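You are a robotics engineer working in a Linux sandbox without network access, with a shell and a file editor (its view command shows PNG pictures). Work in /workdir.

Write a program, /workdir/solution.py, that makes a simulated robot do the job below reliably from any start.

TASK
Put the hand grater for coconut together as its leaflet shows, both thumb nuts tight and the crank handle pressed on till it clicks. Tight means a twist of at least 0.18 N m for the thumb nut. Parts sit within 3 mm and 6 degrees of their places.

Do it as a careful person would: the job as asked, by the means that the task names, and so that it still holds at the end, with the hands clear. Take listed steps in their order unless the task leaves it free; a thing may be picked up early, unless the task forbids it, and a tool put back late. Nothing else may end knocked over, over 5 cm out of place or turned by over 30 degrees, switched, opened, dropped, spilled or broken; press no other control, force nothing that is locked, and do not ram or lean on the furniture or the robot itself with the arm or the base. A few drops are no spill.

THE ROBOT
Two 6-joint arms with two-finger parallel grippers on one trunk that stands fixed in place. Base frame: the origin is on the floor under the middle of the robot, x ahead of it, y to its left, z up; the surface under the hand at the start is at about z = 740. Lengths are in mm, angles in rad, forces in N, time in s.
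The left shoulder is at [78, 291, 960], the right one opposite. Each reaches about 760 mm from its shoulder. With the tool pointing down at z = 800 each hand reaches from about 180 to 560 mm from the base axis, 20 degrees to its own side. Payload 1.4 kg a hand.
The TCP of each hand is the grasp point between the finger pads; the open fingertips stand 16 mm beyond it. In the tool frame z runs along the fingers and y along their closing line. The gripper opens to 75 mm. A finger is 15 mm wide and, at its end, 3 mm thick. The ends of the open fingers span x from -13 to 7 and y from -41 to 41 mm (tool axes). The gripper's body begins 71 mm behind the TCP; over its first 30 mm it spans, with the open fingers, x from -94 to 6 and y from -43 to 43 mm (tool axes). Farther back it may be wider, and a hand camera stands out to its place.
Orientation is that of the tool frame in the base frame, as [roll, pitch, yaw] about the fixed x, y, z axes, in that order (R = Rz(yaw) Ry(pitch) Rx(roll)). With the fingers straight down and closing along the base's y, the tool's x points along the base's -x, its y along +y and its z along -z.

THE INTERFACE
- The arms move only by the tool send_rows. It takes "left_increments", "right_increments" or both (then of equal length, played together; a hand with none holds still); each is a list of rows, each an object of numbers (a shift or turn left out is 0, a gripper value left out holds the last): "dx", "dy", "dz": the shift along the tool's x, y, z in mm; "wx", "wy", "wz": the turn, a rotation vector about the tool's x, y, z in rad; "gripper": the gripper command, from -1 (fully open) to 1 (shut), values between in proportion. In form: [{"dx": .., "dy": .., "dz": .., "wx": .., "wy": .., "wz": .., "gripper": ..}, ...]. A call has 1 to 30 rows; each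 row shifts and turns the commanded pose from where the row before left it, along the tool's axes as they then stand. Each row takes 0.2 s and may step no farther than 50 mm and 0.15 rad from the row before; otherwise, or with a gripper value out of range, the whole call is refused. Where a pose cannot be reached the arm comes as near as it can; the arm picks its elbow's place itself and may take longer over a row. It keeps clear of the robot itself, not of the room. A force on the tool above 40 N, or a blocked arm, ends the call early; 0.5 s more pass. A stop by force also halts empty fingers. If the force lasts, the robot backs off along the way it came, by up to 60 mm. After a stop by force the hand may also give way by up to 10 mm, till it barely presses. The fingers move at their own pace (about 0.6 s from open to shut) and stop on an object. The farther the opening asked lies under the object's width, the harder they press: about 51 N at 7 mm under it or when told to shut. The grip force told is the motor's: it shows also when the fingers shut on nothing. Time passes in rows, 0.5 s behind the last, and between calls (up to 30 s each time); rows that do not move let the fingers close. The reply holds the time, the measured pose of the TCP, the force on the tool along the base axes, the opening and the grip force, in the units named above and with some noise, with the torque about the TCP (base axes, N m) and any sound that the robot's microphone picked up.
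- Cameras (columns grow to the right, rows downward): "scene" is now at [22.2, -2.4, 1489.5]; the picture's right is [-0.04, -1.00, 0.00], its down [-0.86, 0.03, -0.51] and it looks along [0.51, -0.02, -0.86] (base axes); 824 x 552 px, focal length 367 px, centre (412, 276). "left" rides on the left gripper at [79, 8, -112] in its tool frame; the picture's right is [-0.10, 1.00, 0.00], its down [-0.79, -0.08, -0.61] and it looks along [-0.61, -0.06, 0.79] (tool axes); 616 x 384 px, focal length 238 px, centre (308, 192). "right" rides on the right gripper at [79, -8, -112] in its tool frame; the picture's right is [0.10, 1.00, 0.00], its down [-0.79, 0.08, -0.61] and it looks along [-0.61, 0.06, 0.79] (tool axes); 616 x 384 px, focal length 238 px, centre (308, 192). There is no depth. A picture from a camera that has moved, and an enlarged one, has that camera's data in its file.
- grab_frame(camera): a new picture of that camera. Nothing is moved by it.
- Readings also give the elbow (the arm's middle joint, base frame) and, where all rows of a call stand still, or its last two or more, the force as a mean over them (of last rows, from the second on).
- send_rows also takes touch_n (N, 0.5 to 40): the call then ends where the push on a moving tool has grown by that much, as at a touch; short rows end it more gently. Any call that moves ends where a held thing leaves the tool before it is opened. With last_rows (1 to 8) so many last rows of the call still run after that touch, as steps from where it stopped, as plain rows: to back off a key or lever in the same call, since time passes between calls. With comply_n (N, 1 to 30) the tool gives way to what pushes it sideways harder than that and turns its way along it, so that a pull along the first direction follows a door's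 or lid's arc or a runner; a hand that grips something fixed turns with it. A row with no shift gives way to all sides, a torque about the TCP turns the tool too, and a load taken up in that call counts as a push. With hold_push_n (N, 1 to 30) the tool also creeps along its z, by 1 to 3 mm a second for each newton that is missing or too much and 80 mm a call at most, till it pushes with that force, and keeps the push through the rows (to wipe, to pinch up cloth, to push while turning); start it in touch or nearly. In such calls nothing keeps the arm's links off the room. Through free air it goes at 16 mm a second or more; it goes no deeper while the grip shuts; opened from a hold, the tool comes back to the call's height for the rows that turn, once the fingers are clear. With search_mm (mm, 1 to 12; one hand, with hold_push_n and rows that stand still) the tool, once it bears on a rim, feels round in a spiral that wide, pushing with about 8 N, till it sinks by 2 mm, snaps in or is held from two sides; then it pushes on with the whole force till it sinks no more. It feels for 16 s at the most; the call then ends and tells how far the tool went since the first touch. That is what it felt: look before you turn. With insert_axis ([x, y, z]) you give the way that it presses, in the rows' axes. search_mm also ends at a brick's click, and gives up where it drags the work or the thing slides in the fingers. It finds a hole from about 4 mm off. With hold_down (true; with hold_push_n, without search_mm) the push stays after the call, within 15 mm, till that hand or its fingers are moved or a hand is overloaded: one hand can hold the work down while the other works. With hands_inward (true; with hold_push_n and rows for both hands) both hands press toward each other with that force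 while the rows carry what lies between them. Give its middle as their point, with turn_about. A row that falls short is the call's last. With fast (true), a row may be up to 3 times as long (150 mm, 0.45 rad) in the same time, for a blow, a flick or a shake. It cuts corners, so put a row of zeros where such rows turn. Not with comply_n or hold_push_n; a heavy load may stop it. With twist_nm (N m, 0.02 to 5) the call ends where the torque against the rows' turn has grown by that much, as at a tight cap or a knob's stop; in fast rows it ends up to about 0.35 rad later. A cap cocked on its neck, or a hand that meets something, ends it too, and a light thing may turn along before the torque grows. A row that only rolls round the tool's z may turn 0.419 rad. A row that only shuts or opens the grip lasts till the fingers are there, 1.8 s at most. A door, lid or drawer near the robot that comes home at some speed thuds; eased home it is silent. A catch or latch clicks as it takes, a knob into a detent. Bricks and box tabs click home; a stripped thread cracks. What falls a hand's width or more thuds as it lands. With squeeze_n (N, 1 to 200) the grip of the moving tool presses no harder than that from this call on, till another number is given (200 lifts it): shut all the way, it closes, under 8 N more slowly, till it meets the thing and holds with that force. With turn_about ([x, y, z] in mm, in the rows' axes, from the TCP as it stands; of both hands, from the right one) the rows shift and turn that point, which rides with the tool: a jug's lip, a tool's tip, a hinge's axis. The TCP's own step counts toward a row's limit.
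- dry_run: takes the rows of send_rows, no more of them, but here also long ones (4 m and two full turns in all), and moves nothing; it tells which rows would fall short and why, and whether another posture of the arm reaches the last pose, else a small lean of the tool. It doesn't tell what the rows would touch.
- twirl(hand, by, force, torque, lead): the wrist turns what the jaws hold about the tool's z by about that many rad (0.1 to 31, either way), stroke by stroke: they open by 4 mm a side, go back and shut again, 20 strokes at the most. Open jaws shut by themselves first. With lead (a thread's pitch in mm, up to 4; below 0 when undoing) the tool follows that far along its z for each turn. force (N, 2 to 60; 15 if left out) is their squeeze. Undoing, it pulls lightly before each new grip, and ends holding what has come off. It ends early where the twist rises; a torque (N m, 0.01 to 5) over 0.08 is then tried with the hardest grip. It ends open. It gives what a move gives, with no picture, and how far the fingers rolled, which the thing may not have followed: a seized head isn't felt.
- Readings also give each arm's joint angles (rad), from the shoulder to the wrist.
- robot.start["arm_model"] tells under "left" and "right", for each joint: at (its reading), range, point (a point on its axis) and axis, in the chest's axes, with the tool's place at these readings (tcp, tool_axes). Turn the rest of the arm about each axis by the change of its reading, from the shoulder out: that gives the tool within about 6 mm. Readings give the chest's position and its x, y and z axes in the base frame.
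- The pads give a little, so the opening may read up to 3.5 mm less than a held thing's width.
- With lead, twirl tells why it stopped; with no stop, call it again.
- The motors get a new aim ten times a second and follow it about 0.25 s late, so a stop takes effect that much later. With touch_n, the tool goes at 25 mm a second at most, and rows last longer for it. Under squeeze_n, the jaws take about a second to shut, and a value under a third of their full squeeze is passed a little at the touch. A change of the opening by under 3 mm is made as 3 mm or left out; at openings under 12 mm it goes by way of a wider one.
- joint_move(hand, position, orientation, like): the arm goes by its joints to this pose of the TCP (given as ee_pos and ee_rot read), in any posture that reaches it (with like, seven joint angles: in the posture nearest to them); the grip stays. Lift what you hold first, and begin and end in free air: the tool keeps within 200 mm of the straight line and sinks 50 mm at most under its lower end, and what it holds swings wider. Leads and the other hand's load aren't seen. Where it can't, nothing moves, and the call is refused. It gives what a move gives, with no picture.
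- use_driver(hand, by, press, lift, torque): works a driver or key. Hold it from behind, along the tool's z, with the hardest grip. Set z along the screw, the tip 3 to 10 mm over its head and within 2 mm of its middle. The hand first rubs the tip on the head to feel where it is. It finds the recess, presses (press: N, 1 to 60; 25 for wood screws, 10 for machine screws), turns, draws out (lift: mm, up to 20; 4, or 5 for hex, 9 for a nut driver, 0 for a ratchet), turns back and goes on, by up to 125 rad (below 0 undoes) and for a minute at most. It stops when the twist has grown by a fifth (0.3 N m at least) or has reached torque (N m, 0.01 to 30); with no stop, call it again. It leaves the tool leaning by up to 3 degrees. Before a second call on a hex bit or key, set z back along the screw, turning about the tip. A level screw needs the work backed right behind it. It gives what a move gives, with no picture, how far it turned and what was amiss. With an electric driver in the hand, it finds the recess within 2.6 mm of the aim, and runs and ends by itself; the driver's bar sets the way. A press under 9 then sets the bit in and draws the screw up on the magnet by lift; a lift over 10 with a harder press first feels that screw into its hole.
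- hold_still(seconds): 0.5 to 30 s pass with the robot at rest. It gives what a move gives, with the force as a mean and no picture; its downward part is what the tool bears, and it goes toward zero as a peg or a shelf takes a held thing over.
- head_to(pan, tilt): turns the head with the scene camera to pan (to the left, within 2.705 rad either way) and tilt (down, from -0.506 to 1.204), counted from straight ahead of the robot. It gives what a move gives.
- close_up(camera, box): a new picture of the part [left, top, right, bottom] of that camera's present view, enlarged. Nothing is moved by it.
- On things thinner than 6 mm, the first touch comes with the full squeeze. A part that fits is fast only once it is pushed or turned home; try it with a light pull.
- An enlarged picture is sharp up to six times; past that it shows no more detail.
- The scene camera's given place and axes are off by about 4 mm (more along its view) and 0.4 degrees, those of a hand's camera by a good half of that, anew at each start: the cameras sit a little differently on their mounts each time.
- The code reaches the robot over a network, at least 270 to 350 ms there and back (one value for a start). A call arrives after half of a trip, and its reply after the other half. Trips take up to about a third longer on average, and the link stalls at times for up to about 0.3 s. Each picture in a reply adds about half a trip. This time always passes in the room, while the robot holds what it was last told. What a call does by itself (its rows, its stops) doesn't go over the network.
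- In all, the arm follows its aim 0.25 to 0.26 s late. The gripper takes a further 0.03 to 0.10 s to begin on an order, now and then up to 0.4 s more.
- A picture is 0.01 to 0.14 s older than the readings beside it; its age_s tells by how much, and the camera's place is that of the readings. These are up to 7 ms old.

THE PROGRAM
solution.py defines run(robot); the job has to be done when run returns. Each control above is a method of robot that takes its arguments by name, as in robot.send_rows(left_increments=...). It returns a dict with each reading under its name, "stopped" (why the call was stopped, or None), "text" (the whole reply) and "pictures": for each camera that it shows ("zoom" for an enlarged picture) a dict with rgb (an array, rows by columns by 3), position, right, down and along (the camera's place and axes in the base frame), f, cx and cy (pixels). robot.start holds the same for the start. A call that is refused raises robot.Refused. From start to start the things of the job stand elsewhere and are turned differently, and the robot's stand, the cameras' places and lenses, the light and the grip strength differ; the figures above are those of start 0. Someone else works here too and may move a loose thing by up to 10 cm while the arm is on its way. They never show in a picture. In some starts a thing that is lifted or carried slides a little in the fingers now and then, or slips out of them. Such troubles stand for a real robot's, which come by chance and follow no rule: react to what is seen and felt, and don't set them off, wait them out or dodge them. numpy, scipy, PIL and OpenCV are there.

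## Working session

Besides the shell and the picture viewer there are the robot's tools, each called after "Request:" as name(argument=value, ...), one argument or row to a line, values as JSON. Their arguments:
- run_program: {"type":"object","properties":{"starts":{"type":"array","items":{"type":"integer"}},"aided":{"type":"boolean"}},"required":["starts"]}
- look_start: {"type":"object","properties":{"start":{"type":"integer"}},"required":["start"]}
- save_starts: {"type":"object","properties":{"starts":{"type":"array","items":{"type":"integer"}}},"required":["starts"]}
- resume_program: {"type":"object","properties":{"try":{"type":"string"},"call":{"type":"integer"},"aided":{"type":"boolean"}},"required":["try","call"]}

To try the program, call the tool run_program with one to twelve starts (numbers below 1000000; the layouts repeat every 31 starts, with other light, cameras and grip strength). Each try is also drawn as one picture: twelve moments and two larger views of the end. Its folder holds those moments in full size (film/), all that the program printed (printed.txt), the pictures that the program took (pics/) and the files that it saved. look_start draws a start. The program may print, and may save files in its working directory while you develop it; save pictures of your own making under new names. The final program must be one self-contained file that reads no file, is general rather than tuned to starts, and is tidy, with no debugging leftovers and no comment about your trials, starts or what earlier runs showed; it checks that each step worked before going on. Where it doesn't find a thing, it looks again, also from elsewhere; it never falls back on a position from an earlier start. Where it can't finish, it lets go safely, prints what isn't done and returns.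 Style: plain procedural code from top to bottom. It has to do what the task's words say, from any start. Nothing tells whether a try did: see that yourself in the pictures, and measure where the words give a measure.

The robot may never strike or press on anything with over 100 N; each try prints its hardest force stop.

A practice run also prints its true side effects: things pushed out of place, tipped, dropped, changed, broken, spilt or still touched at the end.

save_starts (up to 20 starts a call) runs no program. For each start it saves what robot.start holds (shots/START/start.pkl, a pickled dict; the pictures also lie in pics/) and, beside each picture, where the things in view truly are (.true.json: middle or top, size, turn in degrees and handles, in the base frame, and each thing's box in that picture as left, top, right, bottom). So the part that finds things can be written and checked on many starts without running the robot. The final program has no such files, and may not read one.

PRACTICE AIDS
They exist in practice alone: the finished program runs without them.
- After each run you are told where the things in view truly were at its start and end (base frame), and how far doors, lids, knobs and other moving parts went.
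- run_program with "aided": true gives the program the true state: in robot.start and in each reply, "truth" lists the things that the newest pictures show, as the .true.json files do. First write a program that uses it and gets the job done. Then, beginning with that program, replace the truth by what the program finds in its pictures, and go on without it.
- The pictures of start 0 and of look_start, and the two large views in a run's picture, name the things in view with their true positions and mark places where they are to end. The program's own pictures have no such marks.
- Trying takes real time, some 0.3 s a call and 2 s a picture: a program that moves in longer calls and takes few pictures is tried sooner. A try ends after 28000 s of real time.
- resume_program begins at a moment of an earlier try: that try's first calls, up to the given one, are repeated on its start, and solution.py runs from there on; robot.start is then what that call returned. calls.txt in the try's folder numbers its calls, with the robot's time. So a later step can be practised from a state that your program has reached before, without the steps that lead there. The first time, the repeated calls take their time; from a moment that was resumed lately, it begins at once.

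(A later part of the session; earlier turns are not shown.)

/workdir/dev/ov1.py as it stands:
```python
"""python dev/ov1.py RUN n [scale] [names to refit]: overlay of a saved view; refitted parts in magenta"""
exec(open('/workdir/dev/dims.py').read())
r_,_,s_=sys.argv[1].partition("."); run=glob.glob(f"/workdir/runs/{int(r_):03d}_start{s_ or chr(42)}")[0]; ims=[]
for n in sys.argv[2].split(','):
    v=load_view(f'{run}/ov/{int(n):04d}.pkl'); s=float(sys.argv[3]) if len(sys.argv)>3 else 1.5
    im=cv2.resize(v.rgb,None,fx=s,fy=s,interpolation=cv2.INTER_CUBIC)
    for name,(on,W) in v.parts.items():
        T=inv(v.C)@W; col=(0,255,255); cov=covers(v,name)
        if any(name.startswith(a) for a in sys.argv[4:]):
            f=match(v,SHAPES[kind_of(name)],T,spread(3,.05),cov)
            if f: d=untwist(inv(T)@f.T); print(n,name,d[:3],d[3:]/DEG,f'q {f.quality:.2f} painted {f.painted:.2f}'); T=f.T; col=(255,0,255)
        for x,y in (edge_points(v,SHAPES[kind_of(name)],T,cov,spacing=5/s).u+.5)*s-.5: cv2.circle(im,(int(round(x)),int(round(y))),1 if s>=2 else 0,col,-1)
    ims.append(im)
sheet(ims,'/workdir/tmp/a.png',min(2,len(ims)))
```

Request:
run_program(
  starts=[63,65,70,66,67,68,71,73,77,78,79,80],
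  aided=true,
)

```text
start 63: the program ran to its end; ended at 1258 s after 549 calls; force stops 0; side effects: none; picture: runs/050_start63/film.png
truly, at the start (base frame, mm): grater frame middle [503.0, 27.0, 812.0], turned -85.0 degrees; catch pan middle [311.0, 216.0, 758.0], turned -175.0 degrees; bearing block middle [276.0, 115.0, 762.0], turned -96.0 degrees; bearing block middle [257.0, -60.0, 762.0], turned 148.0 degrees; pinned roller middle [352.0, 36.0, 763.0], turned -177.0 degrees; feed hopper middle [521.0, 226.0, 765.0], turned 176.0 degrees; wooden pusher middle [522.0, -227.0, 781.0], turned 175.0 degrees; crank handle middle [274.0, -188.0, 753.0], turned 9.0 degrees; thumb nut middle [494.0, -138.0, 754.0], turned 133.0 degrees; thumb nut middle [389.0, -240.0, 754.0], turned -125.0 degrees; coconut milk brick middle [293.0, -370.0, 758.0], turned 2.0 degrees; pandan paste box middle [388.0, -365.0, 757.0], turned -87.0 degrees; shipping label middle [503.0, -360.0, 815.0], turned -90.0 degrees; flour box middle [313.0, -460.0, 760.0], turned 0.0 degrees; label feeder middle [529.0, -360.0, 777.0], turned -90.0 degrees
truly, at the end (base frame, mm): grater frame middle [401.0, 7.0, 812.0], turned -90.0 degrees; catch pan middle [400.0, 7.0, 776.0], turned 89.0 degrees; bearing block middle [401.0, -54.0, 844.0], turned 90.0 degrees; bearing block middle [401.0, 68.0, 844.0], turned -90.0 degrees; pinned roller middle [401.0, -6.0, 840.0], turned 180.0 degrees; feed hopper middle [400.0, 7.0, 893.0], turned 90.0 degrees; wooden pusher middle [399.0, 6.0, 915.0], turned -90.0 degrees; crank handle middle [398.0, -114.0, 813.0], turned 180.0 degrees; thumb nut middle [455.0, -53.0, 885.0], turned 132.0 degrees; thumb nut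 middle [346.0, 67.0, 885.0], turned -80.0 degrees; flour box middle [313.0, -460.0, 760.0], turned 0.0 degrees; coconut milk brick middle [293.0, -370.0, 758.0], turned 2.0 degrees; brown carton left bottom flap middle [293.0, -615.0, 749.0], turned to 0.0 degrees (shut 90.0, open 0.0); brown carton front bottom flap middle [289.0, -650.0, 742.0], turned to 0.0 degrees (shut 90.0, open 0.0); pandan paste box middle [388.0, -365.0, 757.0], turned -87.0 degrees; brown carton left wall middle [383.0, -615.0, 749.0], turned to 2.0 degrees (shut 90.0, open 0.0)
truly, parts that move: brown carton left bottom flap turns from 90 (shut) to 0 (open) degrees: 0 at the start, 0 to 0 on the way, 0 at the end; brown carton front bottom flap turns from 90 (shut) to 0 (open) degrees: 0 at the start, 0 to 0 on the way, 0 at the end; brown carton left wall turns from 90 (shut) to 0 (open) degrees: 2 at the start, 2 to 2 on the way, 2 at the end
The grater is put together.

start 65: the program ran to its end; ended at 1316 s after 634 calls; force stops 0; side effects: none; picture: runs/050_start65/film.png
truly, at the start (base frame, mm): grater frame middle [599.0, -131.0, 812.0], turned 79.0 degrees; catch pan middle [415.0, 130.0, 758.0], turned 93.0 degrees; bearing block middle [345.0, -2.0, 762.0], turned -52.0 degrees; bearing block middle [471.0, -221.0, 762.0], turned 177.0 degrees; pinned roller middle [423.0, -70.0, 763.0], turned 176.0 degrees; feed hopper middle [582.0, 74.0, 765.0], turned -95.0 degrees; wooden pusher middle [402.0, -371.0, 781.0], turned 171.0 degrees; crank handle middle [391.0, -274.0, 753.0], turned 0.0 degrees; thumb nut middle [364.0, -202.0, 754.0], turned -143.0 degrees; thumb nut middle [587.0, -362.0, 754.0], turned 88.0 degrees; coconut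 milk brick middle [393.0, -470.0, 758.0], turned 2.0 degrees; pandan paste box middle [488.0, -465.0, 757.0], turned -87.0 degrees; flour box middle [413.0, -560.0, 760.0], turned 0.0 degrees; shipping label middle [603.0, -460.0, 815.0], turned -90.0 degrees; label feeder middle [629.0, -460.0, 777.0], turned -90.0 degrees
truly, at the end (base frame, mm): grater frame middle [490.0, -139.0, 812.0], turned 73.0 degrees; catch pan middle [489.0, -139.0, 776.0], turned 73.0 degrees; bearing block middle [472.0, -196.0, 844.0], turned -107.0 degrees; bearing block middle [508.0, -81.0, 844.0], turned -107.0 degrees; pinned roller middle [486.0, -151.0, 840.0], turned 163.0 degrees; feed hopper middle [491.0, -139.0, 893.0], turned -107.0 degrees; wooden pusher middle [490.0, -140.0, 915.0], turned -108.0 degrees; crank handle middle [455.0, -254.0, 813.0], turned -17.0 degrees; thumb nut middle [455.0, -65.0, 885.0], turned -123.0 degrees; thumb nut middle [524.0, -212.0, 885.0], turned -144.0 degrees; coconut milk brick middle [393.0, -470.0, 758.0], turned 2.0 degrees; flour box middle [413.0, -560.0, 760.0], turned 0.0 degrees; pandan paste box middle [488.0, -465.0, 757.0], turned -87.0 degrees; brown carton left bottom flap middle [393.0, -715.0, 749.0], turned to 0.0 degrees (shut 90.0, open 0.0); brown carton front bottom flap middle [389.0, -750.0, 742.0], turned to 0.0 degrees (shut 90.0, open 0.0); shipping label middle [603.0, -460.0, 815.0], turned -90.0 degrees
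truly, parts that move: brown carton left bottom flap turns from 90 (shut) to 0 (open) degrees: 0 at the start, 0 to 0 on the way, 0 at the end; brown carton front bottom flap turns from 90 (shut) to 0 (open) degrees: 0 at the start, 0 to 0 on the way, 0 at the end; brown carton left wall turns from 90 (shut) to 0 (open) degrees: 2 at the start, 2 to 2 on the way, 2 at the end
pan: the right camera does not find the pan
The grater is put together.

start 70: the program ran to its end; ended at 1395 s after 628 calls; force stops 0; side effects: none; picture: runs/050_start70/film.png
truly, at the start (base frame, mm): grater frame middle [573.0, 10.0, 812.0], turned -90.0 degrees; catch pan middle [409.0, 219.0, 758.0], turned 80.0 degrees; bearing block middle [341.0, 117.0, 762.0], turned 17.0 degrees; bearing block middle [370.0, 52.0, 762.0], turned 56.0 degrees; pinned roller middle [444.0, 20.0, 763.0], turned -180.0 degrees; feed hopper middle [593.0, 218.0, 765.0], turned 89.0 degrees; wooden pusher middle [505.0, -148.0, 781.0], turned -80.0 degrees; crank handle middle [385.0, -171.0, 753.0], turned 0.0 degrees; thumb nut middle [353.0, -98.0, 754.0], turned 0.0 degrees; thumb nut middle [472.0, -268.0, 754.0], turned 99.0 degrees; coconut milk brick middle [393.0, -370.0, 758.0], turned 2.0 degrees; pandan paste box middle [488.0, -365.0, 757.0], turned -87.0 degrees; flour box middle [413.0, -460.0, 760.0], turned 0.0 degrees; shipping label middle [603.0, -360.0, 815.0], turned -90.0 degrees; label feeder middle [629.0, -360.0, 777.0], turned -90.0 degrees
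truly, at the end (base frame, mm): grater frame middle [442.0, -80.0, 812.0], turned -91.0 degrees; catch pan middle [442.0, -80.0, 776.0], turned 90.0 degrees; bearing block middle [443.0, -19.0, 844.0], turned 89.0 degrees; pinned roller middle [442.0, -93.0, 840.0], turned 179.0 degrees; feed hopper middle [442.0, -79.0, 893.0], turned 89.0 degrees; wooden pusher middle [440.0, -80.0, 915.0], turned -91.0 degrees; crank handle middle [441.0, -200.0, 813.0], turned -1.0 degrees; thumb nut middle [388.0, -19.0, 885.0], turned 27.0 degrees; thumb nut middle [496.0, -141.0, 885.0], turned -23.0 degrees; flour box middle [413.0, -460.0, 760.0], turned 0.0 degrees; coconut milk brick middle [393.0, -370.0, 758.0], turned 2.0 degrees; brown carton left bottom flap middle [393.0, -615.0, 749.0], turned to 0.0 degrees (shut 90.0, open 0.0); brown carton front bottom flap middle [389.0, -650.0, 742.0], turned to 0.0 degrees (shut 90.0, open 0.0); pandan paste box middle [488.0, -365.0, 757.0], turned -87.0 degrees; brown carton left wall middle [483.0, -615.0, 749.0], turned to 2.0 degrees (shut 90.0, open 0.0)
truly, parts that move: brown carton left bottom flap turns from 90 (shut) to 0 (open) degrees: 0 at the start, 0 to 0 on the way, 0 at the end; brown carton front bottom flap turns from 90 (shut) to 0 (open) degrees: 0 at the start, 0 to 0 on the way, 0 at the end; brown carton left wall turns from 90 (shut) to 0 (open) degrees: 2 at the start, 2 to 2 on the way, 2 at the end; brown carton left top flap turns from 90 (shut) to 0 (open) degrees: 0 at the start, 0 to 0 on the way, 0 at the end
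The grater is put together.

start 66: the program ran to its end; ended at 1241 s after 588 calls; force stops 0; side effects: none; picture: runs/050_start66/film.png
truly, at the start (base frame, mm): grater frame middle [551.0, -235.0, 812.0], turned -90.0 degrees; catch pan middle [345.0, -13.0, 758.0], turned 84.0 degrees; bearing block middle [302.0, -106.0, 762.0], turned 96.0 degrees; bearing block middle [350.0, -297.0, 762.0], turned -176.0 degrees; pinned roller middle [415.0, -227.0, 763.0], turned -176.0 degrees; feed hopper middle [538.0, -32.0, 765.0], turned -172.0 degrees; wooden pusher middle [463.0, -446.0, 781.0], turned -94.0 degrees; crank handle middle [366.0, -415.0, 753.0], turned -1.0 degrees; thumb nut middle [325.0, -168.0, 754.0], turned 88.0 degrees; thumb nut middle [334.0, -519.0, 754.0], turned 137.0 degrees; coconut milk brick middle [343.0, -620.0, 758.0], turned 2.0 degrees; pandan paste box middle [438.0, -615.0, 757.0], turned -87.0 degrees; shipping label middle [553.0, -610.0, 815.0], turned -90.0 degrees; flour box middle [363.0, -710.0, 760.0], turned 0.0 degrees
truly, at the end (base frame, mm): grater frame middle [486.0, -249.0, 812.0], turned -96.0 degrees; catch pan middle [486.0, -248.0, 776.0], turned 84.0 degrees; bearing block middle [479.0, -309.0, 844.0], turned 84.0 degrees; bearing block middle [491.0, -188.0, 844.0], turned -96.0 degrees; pinned roller middle [484.0, -262.0, 840.0], turned 174.0 degrees; feed hopper middle [486.0, -249.0, 893.0], turned -95.0 degrees; wooden pusher middle [484.0, -248.0, 915.0], turned -95.0 degrees; crank handle middle [474.0, -369.0, 813.0], turned -5.0 degrees; thumb nut middle [437.0, -184.0, 885.0], turned 79.0 degrees; thumb nut middle [534.0, -314.0, 885.0], turned 68.0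 degrees; coconut milk brick middle [343.0, -620.0, 758.0], turned 2.0 degrees; pandan paste box middle [438.0, -615.0, 757.0], turned -87.0 degrees; flour box middle [363.0, -710.0, 760.0], turned 0.0 degrees; shipping label middle [553.0, -610.0, 815.0], turned -90.0 degrees
truly, parts that move: brown carton left bottom flap turns from 90 (shut) to 0 (open) degrees: 0 at the start, 0 to 0 on the way, 0 at the end; brown carton left wall turns from 90 (shut) to 0 (open) degrees: 2 at the start, 2 to 2 on the way, 2 at the end
The grater is put together.

start 67: the program ran to its end; ended at 1313 s after 589 calls; force stops 0; side effects: none; picture: runs/050_start67/film.png
truly, at the start (base frame, mm): grater frame middle [534.0, -2.0, 812.0], turned -98.0 degrees; catch pan middle [352.0, 279.0, 758.0], turned -90.0 degrees; bearing block middle [294.0, 158.0, 762.0], turned 2.0 degrees; bearing block middle [297.0, 78.0, 762.0], turned -101.0 degrees; pinned roller middle [394.0, 70.0, 763.0], turned -180.0 degrees; feed hopper middle [569.0, 247.0, 765.0], turned -89.0 degrees; wooden pusher middle [610.0, -165.0, 781.0], turned -84.0 degrees; crank handle middle [415.0, -207.0, 753.0], turned -20.0 degrees; thumb nut middle [462.0, 175.0, 754.0], turned -105.0 degrees; thumb nut middle [360.0, -103.0, 754.0], turned 7.0 degrees; coconut milk brick middle [343.0, -320.0, 758.0], turned 2.0 degrees; pandan paste box middle [438.0, -315.0, 757.0], turned -87.0 degrees; flour box middle [363.0, -410.0, 760.0], turned 0.0 degrees; shipping label middle [553.0, -310.0, 815.0], turned -90.0 degrees
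truly, at the end (base frame, mm): grater frame middle [438.0, -18.0, 812.0], turned -102.0 degrees; catch pan middle [440.0, -18.0, 776.0], turned -103.0 degrees; bearing block middle [451.0, 41.0, 844.0], turned 78.0 degrees; bearing block middle [427.0, -76.0, 844.0], turned 78.0 degrees; pinned roller middle [436.0, -31.0, 840.0], turned 168.0 degrees; feed hopper middle [439.0, -19.0, 893.0], turned -101.0 degrees; wooden pusher middle [437.0, -20.0, 915.0], turned -101.0 degrees; crank handle middle [415.0, -136.0, 813.0], turned -11.0 degrees; thumb nut middle [396.0, 52.0, 885.0], turned -149.0 degrees; thumb nut middle [480.0, -88.0, 885.0], turned -154.0 degrees; flour box middle [363.0, -410.0, 760.0], turned 0.0 degrees; brown carton left bottom flap middle [343.0, -565.0, 749.0], turned to 0.0 degrees (shut 90.0, open 0.0); brown carton front bottom flap middle [339.0, -600.0, 742.0], turned to 0.0 degrees (shut 90.0, open 0.0); coconut milk brick middle [343.0, -320.0, 758.0], turned 2.0 degrees; brown carton left wall middle [433.0, -565.0, 749.0], turned to 2.0 degrees (shut 90.0, open 0.0); pandan paste box middle [438.0, -315.0, 757.0], turned -87.0 degrees
truly, parts that move: brown carton left bottom flap turns from 90 (shut) to 0 (open) degrees: 0 at the start, 0 to 0 on the way, 0 at the end; brown carton front bottom flap turns from 90 (shut) to 0 (open) degrees: 0 at the start, 0 to 0 on the way, 0 at the end; brown carton left wall turns from 90 (shut) to 0 (open) degrees: 2 at the start, 2 to 2 on the way, 2 at the end
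frame: the left arm stopped: out of reach
The grater is put together.

start 68: the program ran to its end; ended at 1893 s after 930 calls; force stops 0; side effects: grater nut1 on the floor; picture: runs/050_start68/film.png
truly, at the start (base frame, mm): grater frame middle [547.0, 63.0, 812.0], turned -87.0 degrees; catch pan middle [362.0, 291.0, 758.0], turned 175.0 degrees; bearing block middle [330.0, 179.0, 762.0], turned -108.0 degrees; bearing block middle [323.0, 30.0, 762.0], turned -72.0 degrees; pinned roller middle [405.0, 39.0, 763.0], turned 176.0 degrees; feed hopper middle [543.0, 265.0, 765.0], turned -90.0 degrees; wooden pusher middle [491.0, -121.0, 781.0], turned -119.0 degrees; crank handle middle [314.0, -127.0, 753.0], turned -1.0 degrees; thumb nut middle [406.0, -122.0, 754.0], turned -63.0 degrees; thumb nut middle [480.0, -222.0, 754.0], turned 14.0 degrees; flour box middle [363.0, -410.0, 760.0], turned 0.0 degrees; brown carton left bottom flap middle [343.0, -565.0, 749.0], turned to 0.0 degrees (shut 90.0, open 0.0); coconut milk brick middle [343.0, -320.0, 758.0], turned 2.0 degrees; brown carton front bottom flap middle [339.0, -600.0, 742.0], turned to 0.0 degrees (shut 90.0, open 0.0); brown carton left wall middle [433.0, -565.0, 749.0], turned to 2.0 degrees (shut 90.0, open 0.0); pandan paste box middle [438.0, -315.0, 757.0], turned -87.0 degrees
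truly, at the end (base frame, mm): grater frame middle [394.0, 43.0, 812.0], turned -94.0 degrees; catch pan middle [394.0, 43.0, 776.0], turned 85.0 degrees; pinned roller middle [393.0, 28.0, 840.0], turned 176.0 degrees; feed hopper middle [393.0, 43.0, 893.0], turned -94.0 degrees; wooden pusher middle [491.0, -121.0, 781.0], turned -119.0 degrees; crank handle middle [314.0, -127.0, 753.0], turned -1.0 degrees; thumb nut middle [445.0, -21.0, 885.0], turned -66.0 degrees; flour box middle [363.0, -410.0, 760.0], turned 0.0 degrees; brown carton left bottom flap middle [343.0, -565.0, 749.0], turned to 0.0 degrees (shut 90.0, open 0.0); brown carton front bottom flap middle [339.0, -600.0, 742.0], turned to 0.0 degrees (shut 90.0, open 0.0); coconut milk brick middle [343.0, -320.0, 758.0], turned 2.0 degrees; brown carton left wall middle [433.0, -565.0, 749.0], turned to 2.0 degrees (shut 90.0, open 0.0); brown carton middle [433.0, -600.0, 742.0], turned -90.0 degrees; pandan paste box middle [438.0, -315.0, 757.0], turned -87.0 degrees; brown carton back bottom flap middle [339.0, -770.0, 752.0], turned to 0.0 degrees (shut 90.0, open 0.0); brown carton left top flap middle [523.0, -565.0, 749.0], turned to 0.0 degrees (shut 90.0, open 0.0)
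truly, parts that move: brown carton left bottom flap turns from 90 (shut) to 0 (open) degrees: 0 at the start, 0 to 0 on the way, 0 at the end; brown carton front bottom flap turns from 90 (shut) to 0 (open) degrees: 0 at the start, 0 to 0 on the way, 0 at the end; brown carton left wall turns from 90 (shut) to 0 (open) degrees: 2 at the start, 2 to 2 on the way, 2 at the end; brown carton left top flap turns from 90 (shut) to 0 (open) degrees: 0 at the start, 0 to 0 on the way, 0 at the end; brown carton back bottom flap turns from 90 (shut) to 0 (open) degrees: 0 at the start, 0 to 0 on the way, 0 at the end
block 2: the left arm stopped: stopped in row 5 (left hand): the held thing left the tool; the commanded pose is now the measured one
frame: no hand reaches into the pan
frame: no hand reaches into the pan
frame: no hand reaches into the pan
frame: no hand reaches into the pan
nut 2: the right camera does not find the nut 2
nut 2: the right camera does not find the nut 2
nut 2: the fingers did not close well on the nut 2
nut 2: the left camera does not find the nut 2
nut 2: the nut 2 cannot be found
nut 2: the nut 2 cannot be found
nut 2: the nut 2 cannot be found
nut 2: the nut 2 cannot be found
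the nut 2 could not be fitted
Not done: nut 2, crank, pusher

start 71: the program ran to its end; ended at 1176 s after 492 calls; force stops 0; side effects: none; picture: runs/050_start71/film.png
truly, at the start (base frame, mm): grater frame middle [494.0, -94.0, 812.0], turned -100.0 degrees; catch pan middle [338.0, 222.0, 758.0], turned -89.0 degrees; bearing block middle [247.0, 129.0, 762.0], turned 28.0 degrees; bearing block middle [261.0, -42.0, 762.0], turned -161.0 degrees; pinned roller middle [338.0, 50.0, 763.0], turned 171.0 degrees; feed hopper middle [513.0, 147.0, 765.0], turned 70.0 degrees; wooden pusher middle [325.0, -267.0, 781.0], turned -4.0 degrees; crank handle middle [274.0, -177.0, 753.0], turned -4.0 degrees; thumb nut middle [360.0, -139.0, 754.0], turned -140.0 degrees; thumb nut middle [468.0, -267.0, 754.0], turned 69.0 degrees; coconut milk brick middle [293.0, -370.0, 758.0], turned 2.0 degrees; pandan paste box middle [388.0, -365.0, 757.0], turned -87.0 degrees; shipping label middle [503.0, -360.0, 815.0], turned -90.0 degrees; flour box middle [313.0, -460.0, 760.0], turned 0.0 degrees; label feeder middle [529.0, -360.0, 777.0], turned -90.0 degrees
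truly, at the end (base frame, mm): grater frame middle [494.0, -94.0, 812.0], turned -100.0 degrees; catch pan middle [493.0, -95.0, 776.0], turned -101.0 degrees; bearing block middle [504.0, -35.0, 844.0], turned -100.0 degrees; bearing block middle [483.0, -153.0, 844.0], turned -100.0 degrees; pinned roller middle [492.0, -109.0, 840.0], turned 170.0 degrees; feed hopper middle [494.0, -95.0, 893.0], turned 80.0 degrees; wooden pusher middle [325.0, -267.0, 781.0], turned -4.0 degrees; crank handle middle [274.0, -177.0, 753.0], turned -4.0 degrees; thumb nut middle [504.0, -275.0, 754.0], turned 116.0 degrees; flour box middle [313.0, -460.0, 760.0], turned 0.0 degrees; coconut milk brick middle [293.0, -370.0, 758.0], turned 2.0 degrees; brown carton left bottom flap middle [293.0, -615.0, 749.0], turned to 0.0 degrees (shut 90.0, open 0.0); pandan paste box middle [388.0, -365.0, 757.0], turned -87.0 degrees; brown carton front bottom flap middle [289.0, -650.0, 742.0], turned to 0.0 degrees (shut 90.0, open 0.0); brown carton left wall middle [383.0, -615.0, 749.0], turned to 2.0 degrees (shut 90.0, open 0.0); brown carton middle [383.0, -650.0, 742.0], turned -90.0 degrees
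truly, parts that move: brown carton left bottom flap turns from 90 (shut) to 0 (open) degrees: 0 at the start, 0 to 0 on the way, 0 at the end; brown carton front bottom flap turns from 90 (shut) to 0 (open) degrees: 0 at the start, 0 to 0 on the way, 0 at the end; brown carton left wall turns from 90 (shut) to 0 (open) degrees: 2 at the start, 2 to 2 on the way, 2 at the end; brown carton left top flap turns from 90 (shut) to 0 (open) degrees: 0 at the start, 0 to 0 on the way, 0 at the end
block 1: the right arm stopped: stopped in row 4 (right hand): the held thing left the tool; the commanded pose is now the measured one
nut 2: the fingers did not close well on the nut 2
nut 2: the right camera does not find the nut 2
nut 2: the right camera does not find the nut 2
nut 2: the right camera does not find the nut 2
nut 2: the right camera does not find the nut 2
nut 2: the right camera does not find the nut 2
nut 2: the right camera does not find the nut 2
nut 2: the right camera does not find the nut 2
the nut 2 could not be fitted
Not done: nut 2, crank, pusher

start 73: the program ran to its end; ended at 1272 s after 567 calls; force stops 0; side effects: none; picture: runs/050_start73/film.png
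truly, at the start (base frame, mm): grater frame middle [555.0, 57.0, 812.0], turned -92.0 degrees; catch pan middle [356.0, 252.0, 758.0], turned -104.0 degrees; bearing block middle [320.0, -10.0, 762.0], turned 32.0 degrees; bearing block middle [305.0, 87.0, 762.0], turned -131.0 degrees; pinned roller middle [402.0, 62.0, 763.0], turned -175.0 degrees; feed hopper middle [560.0, 258.0, 765.0], turned -94.0 degrees; wooden pusher middle [608.0, -140.0, 781.0], turned -115.0 degrees; crank handle middle [326.0, -102.0, 753.0], turned -8.0 degrees; thumb nut middle [524.0, -144.0, 754.0], turned -103.0 degrees; thumb nut middle [344.0, -188.0, 754.0], turned -74.0 degrees; coconut milk brick middle [343.0, -320.0, 758.0], turned 2.0 degrees; pandan paste box middle [438.0, -315.0, 757.0], turned -87.0 degrees; shipping label middle [553.0, -310.0, 815.0], turned -90.0 degrees; flour box middle [363.0, -410.0, 760.0], turned 0.0 degrees; label feeder middle [579.0, -310.0, 777.0], turned -90.0 degrees
truly, at the end (base frame, mm): grater frame middle [396.0, 52.0, 812.0], turned -101.0 degrees; catch pan middle [396.0, 52.0, 776.0], turned 78.0 degrees; bearing block middle [408.0, 111.0, 844.0], turned 79.0 degrees; bearing block middle [385.0, -7.0, 844.0], turned 79.0 degrees; pinned roller middle [394.0, 39.0, 840.0], turned 169.0 degrees; feed hopper middle [397.0, 52.0, 893.0], turned -101.0 degrees; wooden pusher middle [396.0, 53.0, 915.0], turned -101.0 degrees; crank handle middle [368.0, -66.0, 813.0], turned 169.0 degrees; thumb nut middle [354.0, 121.0, 885.0], turned -134.0 degrees; thumb nut middle [439.0, -18.0, 885.0], turned -163.0 degrees; flour box middle [363.0, -410.0, 760.0], turned 0.0 degrees; brown carton left bottom flap middle [343.0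, -565.0, 749.0], turned to 0.0 degrees (shut 90.0, open 0.0); brown carton front bottom flap middle [339.0, -600.0, 742.0], turned to 0.0 degrees (shut 90.0, open 0.0); coconut milk brick middle [343.0, -320.0, 758.0], turned 2.0 degrees; brown carton left wall middle [433.0, -565.0, 749.0], turned to 2.0 degrees (shut 90.0, open 0.0); pandan paste box middle [438.0, -315.0, 757.0], turned -87.0 degrees
truly, parts that move: brown carton left bottom flap turns from 90 (shut) to 0 (open) degrees: 0 at the start, 0 to 0 on the way, 0 at the end; brown carton front bottom flap turns from 90 (shut) to 0 (open) degrees: 0 at the start, 0 to 0 on the way, 0 at the end; brown carton left wall turns from 90 (shut) to 0 (open) degrees: 2 at the start, 2 to 2 on the way, 2 at the end
The grater is put together.

start 77: the program ran to its end; ended at 544 s after 310 calls; force stops 0; side effects: none; picture: runs/050_start77/film.png
truly, at the start (base frame, mm): grater frame middle [556.0, 45.0, 812.0], turned -88.0 degrees; catch pan middle [386.0, 254.0, 758.0], turned -176.0 degrees; bearing block middle [297.0, 183.0, 762.0], turned -90.0 degrees; bearing block middle [300.0, 69.0, 762.0], turned 101.0 degrees; pinned roller middle [405.0, 77.0, 763.0], turned 176.0 degrees; feed hopper middle [548.0, 255.0, 765.0], turned -101.0 degrees; wooden pusher middle [343.0, -236.0, 781.0], turned 33.0 degrees; crank handle middle [326.0, -120.0, 753.0], turned 20.0 degrees; thumb nut middle [474.0, -102.0, 754.0], turned -176.0 degrees; thumb nut middle [289.0, 119.0, 754.0], turned -1.0 degrees; coconut milk brick middle [343.0, -320.0, 758.0], turned 2.0 degrees; pandan paste box middle [438.0, -315.0, 757.0], turned -87.0 degrees; shipping label middle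 [553.0, -310.0, 815.0], turned -90.0 degrees; flour box middle [363.0, -410.0, 760.0], turned 0.0 degrees; label feeder middle [579.0, -310.0, 777.0], turned -90.0 degrees
truly, at the end (base frame, mm): grater frame middle [396.0, 39.0, 812.0], turned -97.0 degrees; catch pan middle [396.0, 41.0, 776.0], turned 82.0 degrees; bearing block middle [389.0, -20.0, 844.0], turned -97.0 degrees; bearing block middle [404.0, 97.0, 844.0], turned 83.0 degrees; pinned roller middle [367.0, 264.0, 763.0], turned -53.0 degrees; feed hopper middle [548.0, 255.0, 765.0], turned -101.0 degrees; wooden pusher middle [343.0, -236.0, 781.0], turned 33.0 degrees; crank handle middle [326.0, -120.0, 753.0], turned 20.0 degrees; thumb nut middle [474.0, -102.0, 754.0], turned -176.0 degrees; thumb nut middle [450.0, -188.0, 754.0], turned 159.0 degrees; flour box middle [363.0, -410.0, 760.0], turned 0.0 degrees; brown carton left bottom flap middle [343.0, -565.0, 749.0], turned to 0.0 degrees (shut 90.0, open 0.0); coconut milk brick middle [343.0, -320.0, 758.0], turned 2.0 degrees; brown carton front bottom flap middle [339.0, -600.0, 742.0], turned to 0.0 degrees (shut 90.0, open 0.0); brown carton left wall middle [433.0, -565.0, 749.0], turned to 2.0 degrees (shut 90.0, open 0.0); brown carton middle [433.0, -600.0, 742.0], turned -90.0 degrees
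truly, parts that move: brown carton left bottom flap turns from 90 (shut) to 0 (open) degrees: 0 at the start, 0 to 0 on the way, 0 at the end; brown carton front bottom flap turns from 90 (shut) to 0 (open) degrees: 0 at the start, 0 to 0 on the way, 0 at the end; brown carton left wall turns from 90 (shut) to 0 (open) degrees: 2 at the start, 2 to 2 on the way, 2 at the end
frame: no hand reaches into the pan
frame: no hand reaches into the pan
frame: no hand reaches into the pan
frame: no hand reaches into the pan
frame: no hand reaches into the pan
frame: no hand reaches into the pan
frame: no hand reaches into the pan
frame: no hand reaches into the pan
the frame could not be fitted
Not done: frame, roller, hopper, nut 1, nut 2, crank, pusher

start 78: the program ran to its end; ended at 1181 s after 542 calls; force stops 0; side effects: none; picture: runs/050_start78/film.png
truly, at the start (base frame, mm): grater frame middle [501.0, 196.0, 812.0], turned -89.0 degrees; catch pan middle [321.0, 431.0, 758.0], turned -97.0 degrees; bearing block middle [269.0, 333.0, 762.0], turned -54.0 degrees; bearing block middle [254.0, 210.0, 762.0], turned -52.0 degrees; pinned roller middle [356.0, 244.0, 763.0], turned 169.0 degrees; feed hopper middle [513.0, 395.0, 765.0], turned -89.0 degrees; wooden pusher middle [315.0, -60.0, 781.0], turned -92.0 degrees; crank handle middle [280.0, 53.0, 753.0], turned -40.0 degrees; thumb nut middle [409.0, 3.0, 754.0], turned 145.0 degrees; thumb nut middle [541.0, -4.0, 754.0], turned -174.0 degrees; coconut milk brick middle [293.0, -170.0, 758.0], turned 2.0 degrees; pandan paste box middle [388.0, -165.0, 757.0], turned -87.0 degrees; shipping label middle [503.0, -160.0, 815.0], turned -90.0 degrees; flour box middle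 [313.0, -260.0, 760.0], turned 0.0 degrees; label feeder middle [529.0, -160.0, 777.0], turned -90.0 degrees
truly, at the end (base frame, mm): grater frame middle [449.0, 188.0, 812.0], turned -94.0 degrees; catch pan middle [450.0, 188.0, 776.0], turned 85.0 degrees; bearing block middle [445.0, 128.0, 844.0], turned -94.0 degrees; bearing block middle [453.0, 249.0, 844.0], turned -94.0 degrees; pinned roller middle [449.0, 175.0, 840.0], turned 176.0 degrees; feed hopper middle [449.0, 188.0, 893.0], turned 86.0 degrees; wooden pusher middle [448.0, 189.0, 915.0], turned 86.0 degrees; crank handle middle [437.0, 68.0, 813.0], turned 176.0 degrees; thumb nut middle [399.0, 252.0, 885.0], turned -177.0 degrees; thumb nut middle [499.0, 124.0, 885.0], turned 149.0 degrees; brown carton left bottom flap middle [293.0, -415.0, 749.0], turned to 0.0 degrees (shut 90.0, open 0.0); brown carton front bottom flap middle [289.0, -450.0, 742.0], turned to 0.0 degrees (shut 90.0, open 0.0); brown carton back bottom flap middle [289.0, -620.0, 752.0], turned to 0.0 degrees (shut 90.0, open 0.0); brown carton left wall middle [383.0, -415.0, 749.0], turned to 2.0 degrees (shut 90.0, open 0.0); brown carton back wall middle [383.0, -620.0, 752.0], turned to 178.0 degrees (shut 90.0, open 0.0); flour box middle [313.0, -260.0, 760.0], turned 0.0 degrees
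truly, parts that move: brown carton left bottom flap turns from 90 (shut) to 0 (open) degrees: 0 at the start, 0 to 0 on the way, 0 at the end; brown carton front bottom flap turns from 90 (shut) to 0 (open) degrees: 0 at the start, 0 to 0 on the way, 0 at the end; brown carton left wall turns from 90 (shut) to 0 (open) degrees: 2 at the start, 2 to 2 on the way, 2 at the end; brown carton left top flap turns from 90 (shut) to 0 (open) degrees: 0 at the start, 0 to 0 on the way, 0 at the end; brown carton back bottom flap turns from 90 (shut) to 0 (open) degrees: 0 at the start, 0 to 0 on the way, 0 at the end; brown carton back wall turns from 90 (shut) to 0 (open) degrees: 178 at the start, 178 to 178 on the way, 178 at the end; brown carton front top flap turns from 90 (shut) to 0 (open) degrees: 0 at the start, 0 to 0 on the way, 0 at the end; brown carton back top flap turns from 90 (shut) to 0 (open) degrees: 0 at the start, 0 to 0 on the way, 0 at the end
pusher: the left camera does not find the pusher
The grater is put together.

start 79: the program ran to its end; ended at 712 s after 383 calls; force stops 0; side effects: none; picture: runs/050_start79/film.png
truly, at the start (base frame, mm): grater frame middle [458.0, -70.0, 812.0], turned -100.0 degrees; catch pan middle [238.0, 165.0, 758.0], turned -7.0 degrees; bearing block middle [334.0, 146.0, 762.0], turned 96.0 degrees; bearing block middle [208.0, -73.0, 762.0], turned 18.0 degrees; pinned roller middle [305.0, -27.0, 763.0], turned -179.0 degrees; feed hopper middle [455.0, 142.0, 765.0], turned -101.0 degrees; wooden pusher middle [450.0, -246.0, 781.0], turned -110.0 degrees; crank handle middle [231.0, -220.0, 753.0], turned 1.0 degrees; thumb nut middle [367.0, -250.0, 754.0], turned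 -110.0 degrees; thumb nut middle [294.0, -295.0, 754.0], turned 82.0 degrees; shipping label middle [453.0, -410.0, 815.0], turned -90.0 degrees; pandan paste box middle [338.0, -415.0, 757.0], turned -87.0 degrees; coconut milk brick middle [243.0, -420.0, 758.0], turned 2.0 degrees; label feeder middle [479.0, -410.0, 777.0], turned -90.0 degrees; flour box middle [263.0, -510.0, 760.0], turned 0.0 degrees; grater leaflet middle [679.0, -74.0, 873.0], turned -90.0 degrees
truly, at the end (base frame, mm): grater frame middle [458.0, -70.0, 812.0], turned -100.0 degrees; catch pan middle [458.0, -70.0, 776.0], turned -99.0 degrees; bearing block middle [468.0, -11.0, 844.0], turned 80.0 degrees; bearing block middle [447.0, -129.0, 844.0], turned -100.0 degrees; pinned roller middle [455.0, -85.0, 840.0], turned 170.0 degrees; feed hopper middle [457.0, -71.0, 893.0], turned -100.0 degrees; wooden pusher middle [284.0, 6.0, 781.0], turned 78.0 degrees; crank handle middle [231.0, -220.0, 753.0], turned 1.0 degrees; thumb nut middle [388.0, -241.0, 753.0], turned -48.0 degrees; thumb nut middle [294.0, -295.0, 754.0], turned 82.0 degrees; pandan paste box middle [338.0, -415.0, 757.0], turned -87.0 degrees; shipping label middle [453.0, -410.0, 815.0], turned -90.0 degrees; label feeder middle [479.0, -410.0, 777.0], turned -90.0 degrees; coconut milk brick middle [243.0, -420.0, 758.0], turned 2.0 degrees; flour box middle [263.0, -510.0, 760.0], turned 0.0 degrees; grater leaflet middle [679.0, -74.0, 873.0], turned -90.0 degrees
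truly, parts that move: brown carton left bottom flap turns from 90 (shut) to 0 (open) degrees: 0 at the start, 0 to 0 on the way, 0 at the end; brown carton left wall turns from 90 (shut) to 0 (open) degrees: 2 at the start, 2 to 2 on the way, 2 at the end; brown carton front bottom flap turns from 90 (shut) to 0 (open) degrees: 0 at the start, 0 to 0 on the way, 0 at the end
hopper: the left camera does not find the hopper
nut 1: the right arm stopped: stopped in row 17 (right hand): the held thing left the tool; the commanded pose is now the measured one
nut 1: no grip takes the nut 1 to its place
nut 1: no grip takes the nut 1 to its place
nut 1: no grip takes the nut 1 to its place
nut 1: no grip takes the nut 1 to its place
nut 1: no grip takes the nut 1 to its place
nut 1: no grip takes the nut 1 to its place
nut 1: no grip takes the nut 1 to its place
the nut 1 could not be fitted
no free way for the right hand
Not done: nut 1, nut 2, crank, pusher

start 80: the program ran to its end; ended at 1120 s after 537 calls; force stops 0; side effects: none; picture: runs/050_start80/film.png
truly, at the start (base frame, mm): grater frame middle [523.0, 260.0, 812.0], turned -90.0 degrees; catch pan middle [383.0, 463.0, 758.0], turned -8.0 degrees; bearing block middle [304.0, 317.0, 762.0], turned -26.0 degrees; bearing block middle [294.0, 208.0, 762.0], turned 4.0 degrees; pinned roller middle [375.0, 261.0, 763.0], turned -176.0 degrees; feed hopper middle [566.0, 445.0, 765.0], turned 0.0 degrees; wooden pusher middle [516.0, 17.0, 781.0], turned -81.0 degrees; crank handle middle [314.0, 94.0, 753.0], turned 0.0 degrees; thumb nut middle [419.0, 104.0, 754.0], turned -135.0 degrees; thumb nut middle [354.0, -28.0, 754.0], turned -119.0 degrees; coconut milk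 brick middle [343.0, -120.0, 758.0], turned 2.0 degrees; pandan paste box middle [438.0, -115.0, 757.0], turned -87.0 degrees; flour box middle [363.0, -210.0, 760.0], turned 0.0 degrees; shipping label middle [553.0, -110.0, 815.0], turned -90.0 degrees; label feeder middle [579.0, -110.0, 777.0], turned -90.0 degrees; brown carton left bottom flap middle [343.0, -365.0, 749.0], turned to 0.0 degrees (shut 90.0, open 0.0)
truly, at the end (base frame, mm): grater frame middle [475.0, 244.0, 812.0], turned -93.0 degrees; catch pan middle [476.0, 245.0, 776.0], turned -94.0 degrees; bearing block middle [472.0, 184.0, 844.0], turned -92.0 degrees; bearing block middle [477.0, 305.0, 844.0], turned 88.0 degrees; pinned roller middle [474.0, 231.0, 840.0], turned 178.0 degrees; feed hopper middle [474.0, 244.0, 893.0], turned -92.0 degrees; wooden pusher middle [473.0, 244.0, 915.0], turned -92.0 degrees; crank handle middle [466.0, 124.0, 813.0], turned 178.0 degrees; thumb nut middle [527.0, 182.0, 885.0], turned -138.0 degrees; thumb nut middle [422.0, 307.0, 885.0], turned -91.0 degrees; brown carton back bottom flap middle [339.0, -570.0, 752.0], turned to 0.0 degrees (shut 90.0, open 0.0); brown carton front bottom flap middle [339.0, -400.0, 742.0], turned to 0.0 degrees (shut 90.0, open 0.0); brown carton left bottom flap middle [343.0, -365.0, 749.0], turned to 0.0 degrees (shut 90.0, open 0.0); brown carton back wall middle [433.0, -570.0, 752.0], turned to 178.0 degrees (shut 90.0, open 0.0); brown carton middle [433.0, -400.0, 742.0], turned -90.0 degrees; brown carton left wall middle [433.0, -365.0, 749.0], turned to 2.0 degrees (shut 90.0, open 0.0)
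truly, parts that move: brown carton left bottom flap turns from 90 (shut) to 0 (open) degrees: 0 at the start, 0 to 0 on the way, 0 at the end; brown carton front bottom flap turns from 90 (shut) to 0 (open) degrees: 0 at the start, 0 to 0 on the way, 0 at the end; brown carton back bottom flap turns from 90 (shut) to 0 (open) degrees: 0 at the start, 0 to 0 on the way, 0 at the end; brown carton left wall turns from 90 (shut) to 0 (open) degrees: 2 at the start, 2 to 2 on the way, 2 at the end; brown carton back wall turns from 90 (shut) to 0 (open) degrees: 178 at the start, 178 to 178 on the way, 178 at the end
The grater is put together.
```

```bash
cd /workdir; grep "pan from above\|pan after\|TRUTH\|TROUBLE\|TOW\|nudge" runs/050_start77/dbg.txt | cut -c1-150; echo; for s in 63 65 66 67 68 70 71 73 78 79 80; do echo "== $s"; grep "pan from above\|pan after\|\] pan \[" runs/050_start$s/dbg.txt | grep -B2 "from above" | cut -c1-75; grep TRUTH runs/050_start$s/dbg.txt | tail -1 | cut -c1-90; done
```

```text
[57|75] TRUTH frame [556.0, 45.0, 812.0] -88.0
[89|132] nudge left 0.7380554142192899 [ 0.   -8.57 20.04 -1.98  1.98  0.44]
[107|167] pan after [  0.88  -0.48  17.85   0.03   0.3  179.48]
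[110|175] pan from above [  1.12  -0.03  17.94  -0.1    0.01 179.43] eye [ 55.3    7.76 300.64]
[110|175] TRUTH frame [556.0, 45.0, 812.0] -88.0 | pan [-1.    0.03 36.  ] y180 t0
[110|175] TRUTH frame [556.0, 45.0, 812.0] -88.0 | pan [-1.    0.03 36.  ] y180 t0
[164|277] TRUTH frame [556.0, 45.0, 812.0] -88.0 | pan [-1.    0.03 36.  ] y180 t0 | block [-60.03   0.1  104.  ] y179 t0
[220|376] TRUTH frame [556.0, 45.0, 812.0] -88.0 | pan [-1.    0.03 36.  ] y180 t0 | block [ 59.07   0.94 104.  ] y0 t0 | block [-60.03   0.1  104.  ]
[220|376] TOW right [-180.    0.    0.] ['roller', 'nut 2'] [-60.    51.73 111.     1.93   1.93  -0.52] 3.3 624.589087792141 473.035510096562
[243|421] TOW right [-180.    0.    0.] ['nut 2'] [-60.    51.73 111.     1.93   1.93  -0.52] 3.3 624.8428661127351 473.2837380845245
[266|467] TOW right [-180.    0.    0.] [] [-60.    51.73 111.     1.93   1.93  -0.52] 3.4 624.4084615559009 472.83020080321717
[295|514] pan from above [  3.47   0.16  18.05   0.03  -0.01 178.78] eye [  9.87  18.78 306.59]
[295|514] TROUBLE frame no hand reaches into the pan 
[297|518] pan from above [  3.55   0.22  18.04   0.02  -0.02 178.75] eye [  7.59  15.77 306.98]
[297|518] TROUBLE frame no hand reaches into the pan 
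[299|521] pan from above [  3.61   0.21  18.04   0.02  -0.02 178.83] eye [  7.95  15.41 306.72]
[299|521] TROUBLE frame no hand reaches into the pan 
[301|524] pan from above [  3.61   0.26  18.03   0.02  -0.01 178.74] eye [  7.67  15.37 306.78]
[301|524] TROUBLE frame no hand reaches into the pan 
[303|528] pan from above [  3.57   0.26  18.03   0.02  -0.02 178.71] eye [  7.66  15.45 306.79]
[303|528] TROUBLE frame no hand reaches into the pan 
[305|531] pan from above [  3.57   0.2   18.03   0.01  -0.02 178.72] eye [  7.54  15.66 306.82]
[305|531] TROUBLE frame no hand reaches into the pan 
[307|534] pan from above [  3.6    0.23  18.03   0.02  -0.01 178.71] eye [  7.6   15.69 306.82]
[307|534] TROUBLE frame no hand reaches into the pan 
[309|537] pan from above [  3.64   0.26  18.04   0.02  -0.02 178.86] eye [  8.33  14.85 306.57]
[309|537] TROUBLE frame no hand reaches into the pan 

== 63
[106|170] pan [ -0.26   0.02  17.92  -0.    -0.   180.  ] friction 1.4 tip 
[109|174] pan after [  -0.15   -0.74   17.61    0.09   -0.49 -179.96]
[112|181] pan from above [ -0.28  -0.63  17.94  -0.09   0.02 179.9 ] eye [ 
[248|444] pan from above [  1.47   0.26  18.06   0.     0.01 179.65] eye [ 
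[548|1251] TRUTH frame [401.0, 7.0, 812.0] -90.0 | pan [ 0. -1. 36.] y179 t0 | block [ 61.
== 65
[152|234] pan [ 0.87 -0.63 17.75 -0.16 -0.04  0.57] friction 1.1 tip [-1.73
[155|237] pan after [ 0.84 -0.82 17.61 -0.28 -0.09  0.56]
[158|245] pan from above [ 0.71 -0.5  17.95 -0.01  0.04  0.33] eye [-54.43 
[312|511] pan from above [ 1.58 -2.29 17.93  0.02  0.    0.1 ] eye [  2.57 
--
[322|533] pan [-0.38 -0.93 17.94  0.02 -0.01  0.88] friction 1.3 tip [-3.5 
[325|537] pan after [-0.49  0.76 17.8  -0.   -0.01  0.8 ]
[328|545] pan from above [-0.72  0.13 17.94  0.01  0.01  0.32] eye [ -2.16 
[633|1312] TRUTH frame [490.0, -139.0, 812.0] 73.0 | pan [-0.29  0.96 36.  ] y0 t0 | block
== 66
[125|196] pan [ 0.16  0.69 17.83 -0.21  0.02 -0.19] friction 1.2 tip [-3.52
[128|199] pan after [ 0.29  0.68 17.71 -0.33  0.04 -0.13]
[131|206] pan from above [ 0.7   1.49 17.97  0.01  0.02 -0.39] eye [ -7.83 
[178|283] pan from above [ 2.7  -0.24 18.09  0.01  0.02 -0.77] eye [ 13.74 
--
[186|300] pan [ 0.49 -0.43 17.82 -0.11  0.01 -0.4 ] friction 1.2 tip [ 0.67
[189|303] pan after [ 0.68 -0.46 17.69 -0.16  0.02 -0.39]
[192|310] pan from above [ 2.46 -0.15 18.11 -0.    0.03 -0.91] eye [ 15.81 
--
[200|327] pan [ 0.26 -0.25 17.84 -0.1   0.01 -0.59] friction 1.1 tip [ 2.11
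[203|331] pan after [ 0.38 -0.42 17.7  -0.14  0.01 -0.47]
[206|337] pan from above [-0.4  -0.18 18.08 -0.01 -0.01 -0.64] eye [ 13.46 
[587|1237] TRUTH frame [486.0, -249.0, 812.0] -96.0 | pan [-0.99 -0.1  36.  ] y180 t0 | bl
== 67
[120|188] pan [-0.69 -1.17 17.9  -0.24  0.01 -0.92] friction 1.2 tip [ 6.74
[123|191] pan after [-0.62 -1.39 17.79 -0.39 -0.01 -0.76]
[126|200] pan from above [-0.33 -0.   17.94 -0.02  0.04 -0.72] eye [-35.35 
[289|510] pan from above [ 0.15 -1.46 17.97  0.01 -0.   -0.96] eye [ -2.12 
[588|1307] TRUTH frame [438.0, -18.0, 812.0] -102.0 | pan [-0.42  1.96 36.  ] y-1 t0 | blo
== 68
[110|165] pan [  0.6   -0.69  17.87  -0.02   0.08 179.59] friction 1.0 tip 
[113|168] pan after [  0.69  -1.07  17.64  -0.27   0.53 179.69]
[116|175] pan from above [  0.55  -0.73  17.93  -0.06   0.01 179.57] eye [ 
[299|481] pan from above [  2.38   0.84  18.05   0.     0.02 178.92] eye [ 
--
[307|500] pan [ -0.08   0.64  17.95  -0.07   0.02 177.71] friction 1.1 tip 
[310|503] pan after [  0.06   0.55  17.93  -0.04   0.04 177.94]
[313|511] pan from above [  1.93   0.55  18.04   0.     0.01 178.94] eye [ 
[315|514] pan from above [  1.94   0.6   18.03  -0.     0.01 179.06] eye [ 
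[321|529] pan [  0.08  -0.14  17.94  -0.18   0.11 178.11] friction 1.0 tip 
[324|533] pan after [  0.08  -0.21  17.91  -0.2    0.16 178.1 ]
[327|540] pan from above [  1.8    0.26  18.03   0.01   0.02 179.01] eye [ 
[329|544] pan from above [  1.78   0.31  18.03   0.     0.01 178.99] eye [ 
[331|547] pan from above [  1.79   0.3   18.02   0.     0.01 179.  ] eye [ 
[333|550] pan from above [  1.77   0.29  18.03  -0.     0.01 179.07] eye [ 
[482|936] TRUTH frame [394.0, 43.0, 812.0] -94.0 | pan [-0.  0. 36.] y179 t0 | block [ 60.
== 70
[119|197] pan [ 0.47 -0.63 18.03  0.03  0.   -0.98] friction 1.6 tip [ 0.51
[122|201] pan after [ 0.28 -0.77 17.97 -0.02 -0.01 -1.51]
[125|210] pan from above [ 2.   -0.04 18.01  0.    0.01 -0.61] eye [125.85 
--
[135|234] pan [-0.13 -1.06 18.01 -0.01  0.02 -0.63] friction 1.0 tip [ 3.2 
[138|237] pan after [-0.41 -1.14 17.97 -0.02  0.03 -0.87]
[141|246] pan from above [ 0.83  0.25 18.01 -0.    0.01 -0.47] eye [125.2  
[330|598] pan from above [ 3.23 -2.76 18.04  0.02  0.02 -0.15] eye [ 14.03 
--
[338|617] pan [ 0.5   0.38 17.95  0.02  0.01  0.37] friction 1.0 tip [-0.18
[341|620] pan after [ 0.32  0.38 17.9   0.01  0.01  0.72]
[344|628] pan from above [-1.38 -0.33 18.06 -0.    0.    0.44] eye [ 12.77 
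[627|1390] TRUTH frame [442.0, -80.0, 812.0] -91.0 | pan [-0.  0. 36.] y181 t0 | block [ 6
== 71
[107|175] pan [-0.4  -1.02 17.88 -0.15  0.01 -0.3 ] friction 1.7 tip [-2.92
[110|178] pan after [-0.74 -0.97 17.78 -0.25  0.01 -0.32]
[113|186] pan from above [-0.96  0.11 17.94 -0.01  0.01 -0.98] eye [ -2.36 
[352|760] TRUTH frame [494.0, -94.0, 812.0] -100.0 | pan [ 1.16 -0.81 36.  ] y-1 t0 | bloc
== 73
[122|197] pan [ -0.03   0.51  17.92   0.01   0.03 179.63] friction 1.4 tip 
[125|200] pan after [  0.05   0.59  17.88  -0.01   0.02 179.62]
[128|208] pan from above [  0.29   0.28  18.     0.01  -0.01 179.39] eye [ 
[244|432] pan from above [  0.49   1.18  17.93  -0.02   0.04 178.61] eye [ 
[566|1266] TRUTH frame [396.0, 52.0, 812.0] -101.0 | pan [ 0.  0. 36.] y179 t0 | block [-6
== 78
[113|177] pan [ -0.47  -0.07  17.89  -0.03   0.18 179.68] friction 1.5 tip 
[116|180] pan after [ -0.38  -0.21  17.8   -0.06   0.32 179.7 ]
[119|188] pan from above [  0.45   0.03  18.07   0.02   0.01 179.54] eye [ 
[166|270] pan from above [  0.54  -1.13  18.05   0.02   0.02 179.37] eye [ 
[541|1176] TRUTH frame [449.0, 188.0, 812.0] -94.0 | pan [-0.07  1.   36.  ] y179 t0 | blo
== 79
[144|241] pan [  -0.54    0.12   17.84   -0.04   -0.17 -179.88] friction 1.
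[147|245] pan after [  -0.66   -0.21   17.77   -0.06   -0.27 -179.63]
[150|252] pan from above [  -0.55   -0.22   17.93   -0.01    0.01 -179.54] 
[313|553] TRUTH frame [458.0, -70.0, 812.0] -100.0 | pan [ 0. -0. 36.] y1 t0 | block [-59.
== 80
[118|168] pan [-0.36  0.39 17.82 -0.15 -0.01 -0.8 ] friction 1.5 tip [ 2.47
[121|171] pan after [-0.33  0.33 17.73 -0.25 -0.02 -0.8 ]
[124|179] pan from above [-1.31  0.89 17.95  0.01 -0.02 -0.71] eye [  9.69 
[170|256] pan from above [-0.35 -0.73 17.99  0.01 -0.01 -0.81] eye [  6.62 
[536|1116] TRUTH frame [475.0, 244.0, 812.0] -93.0 | pan [-1.05  0.95 36.  ] y-1 t0 | bloc
```

```bash
cd /workdir; python dev/ov1.py 50.68 313,310 2; python - <<'E'
import cv2
im=cv2.imread('/workdir/tmp/a.png'); print(im.shape)
E
```

```text
(768, 2464, 3)
```

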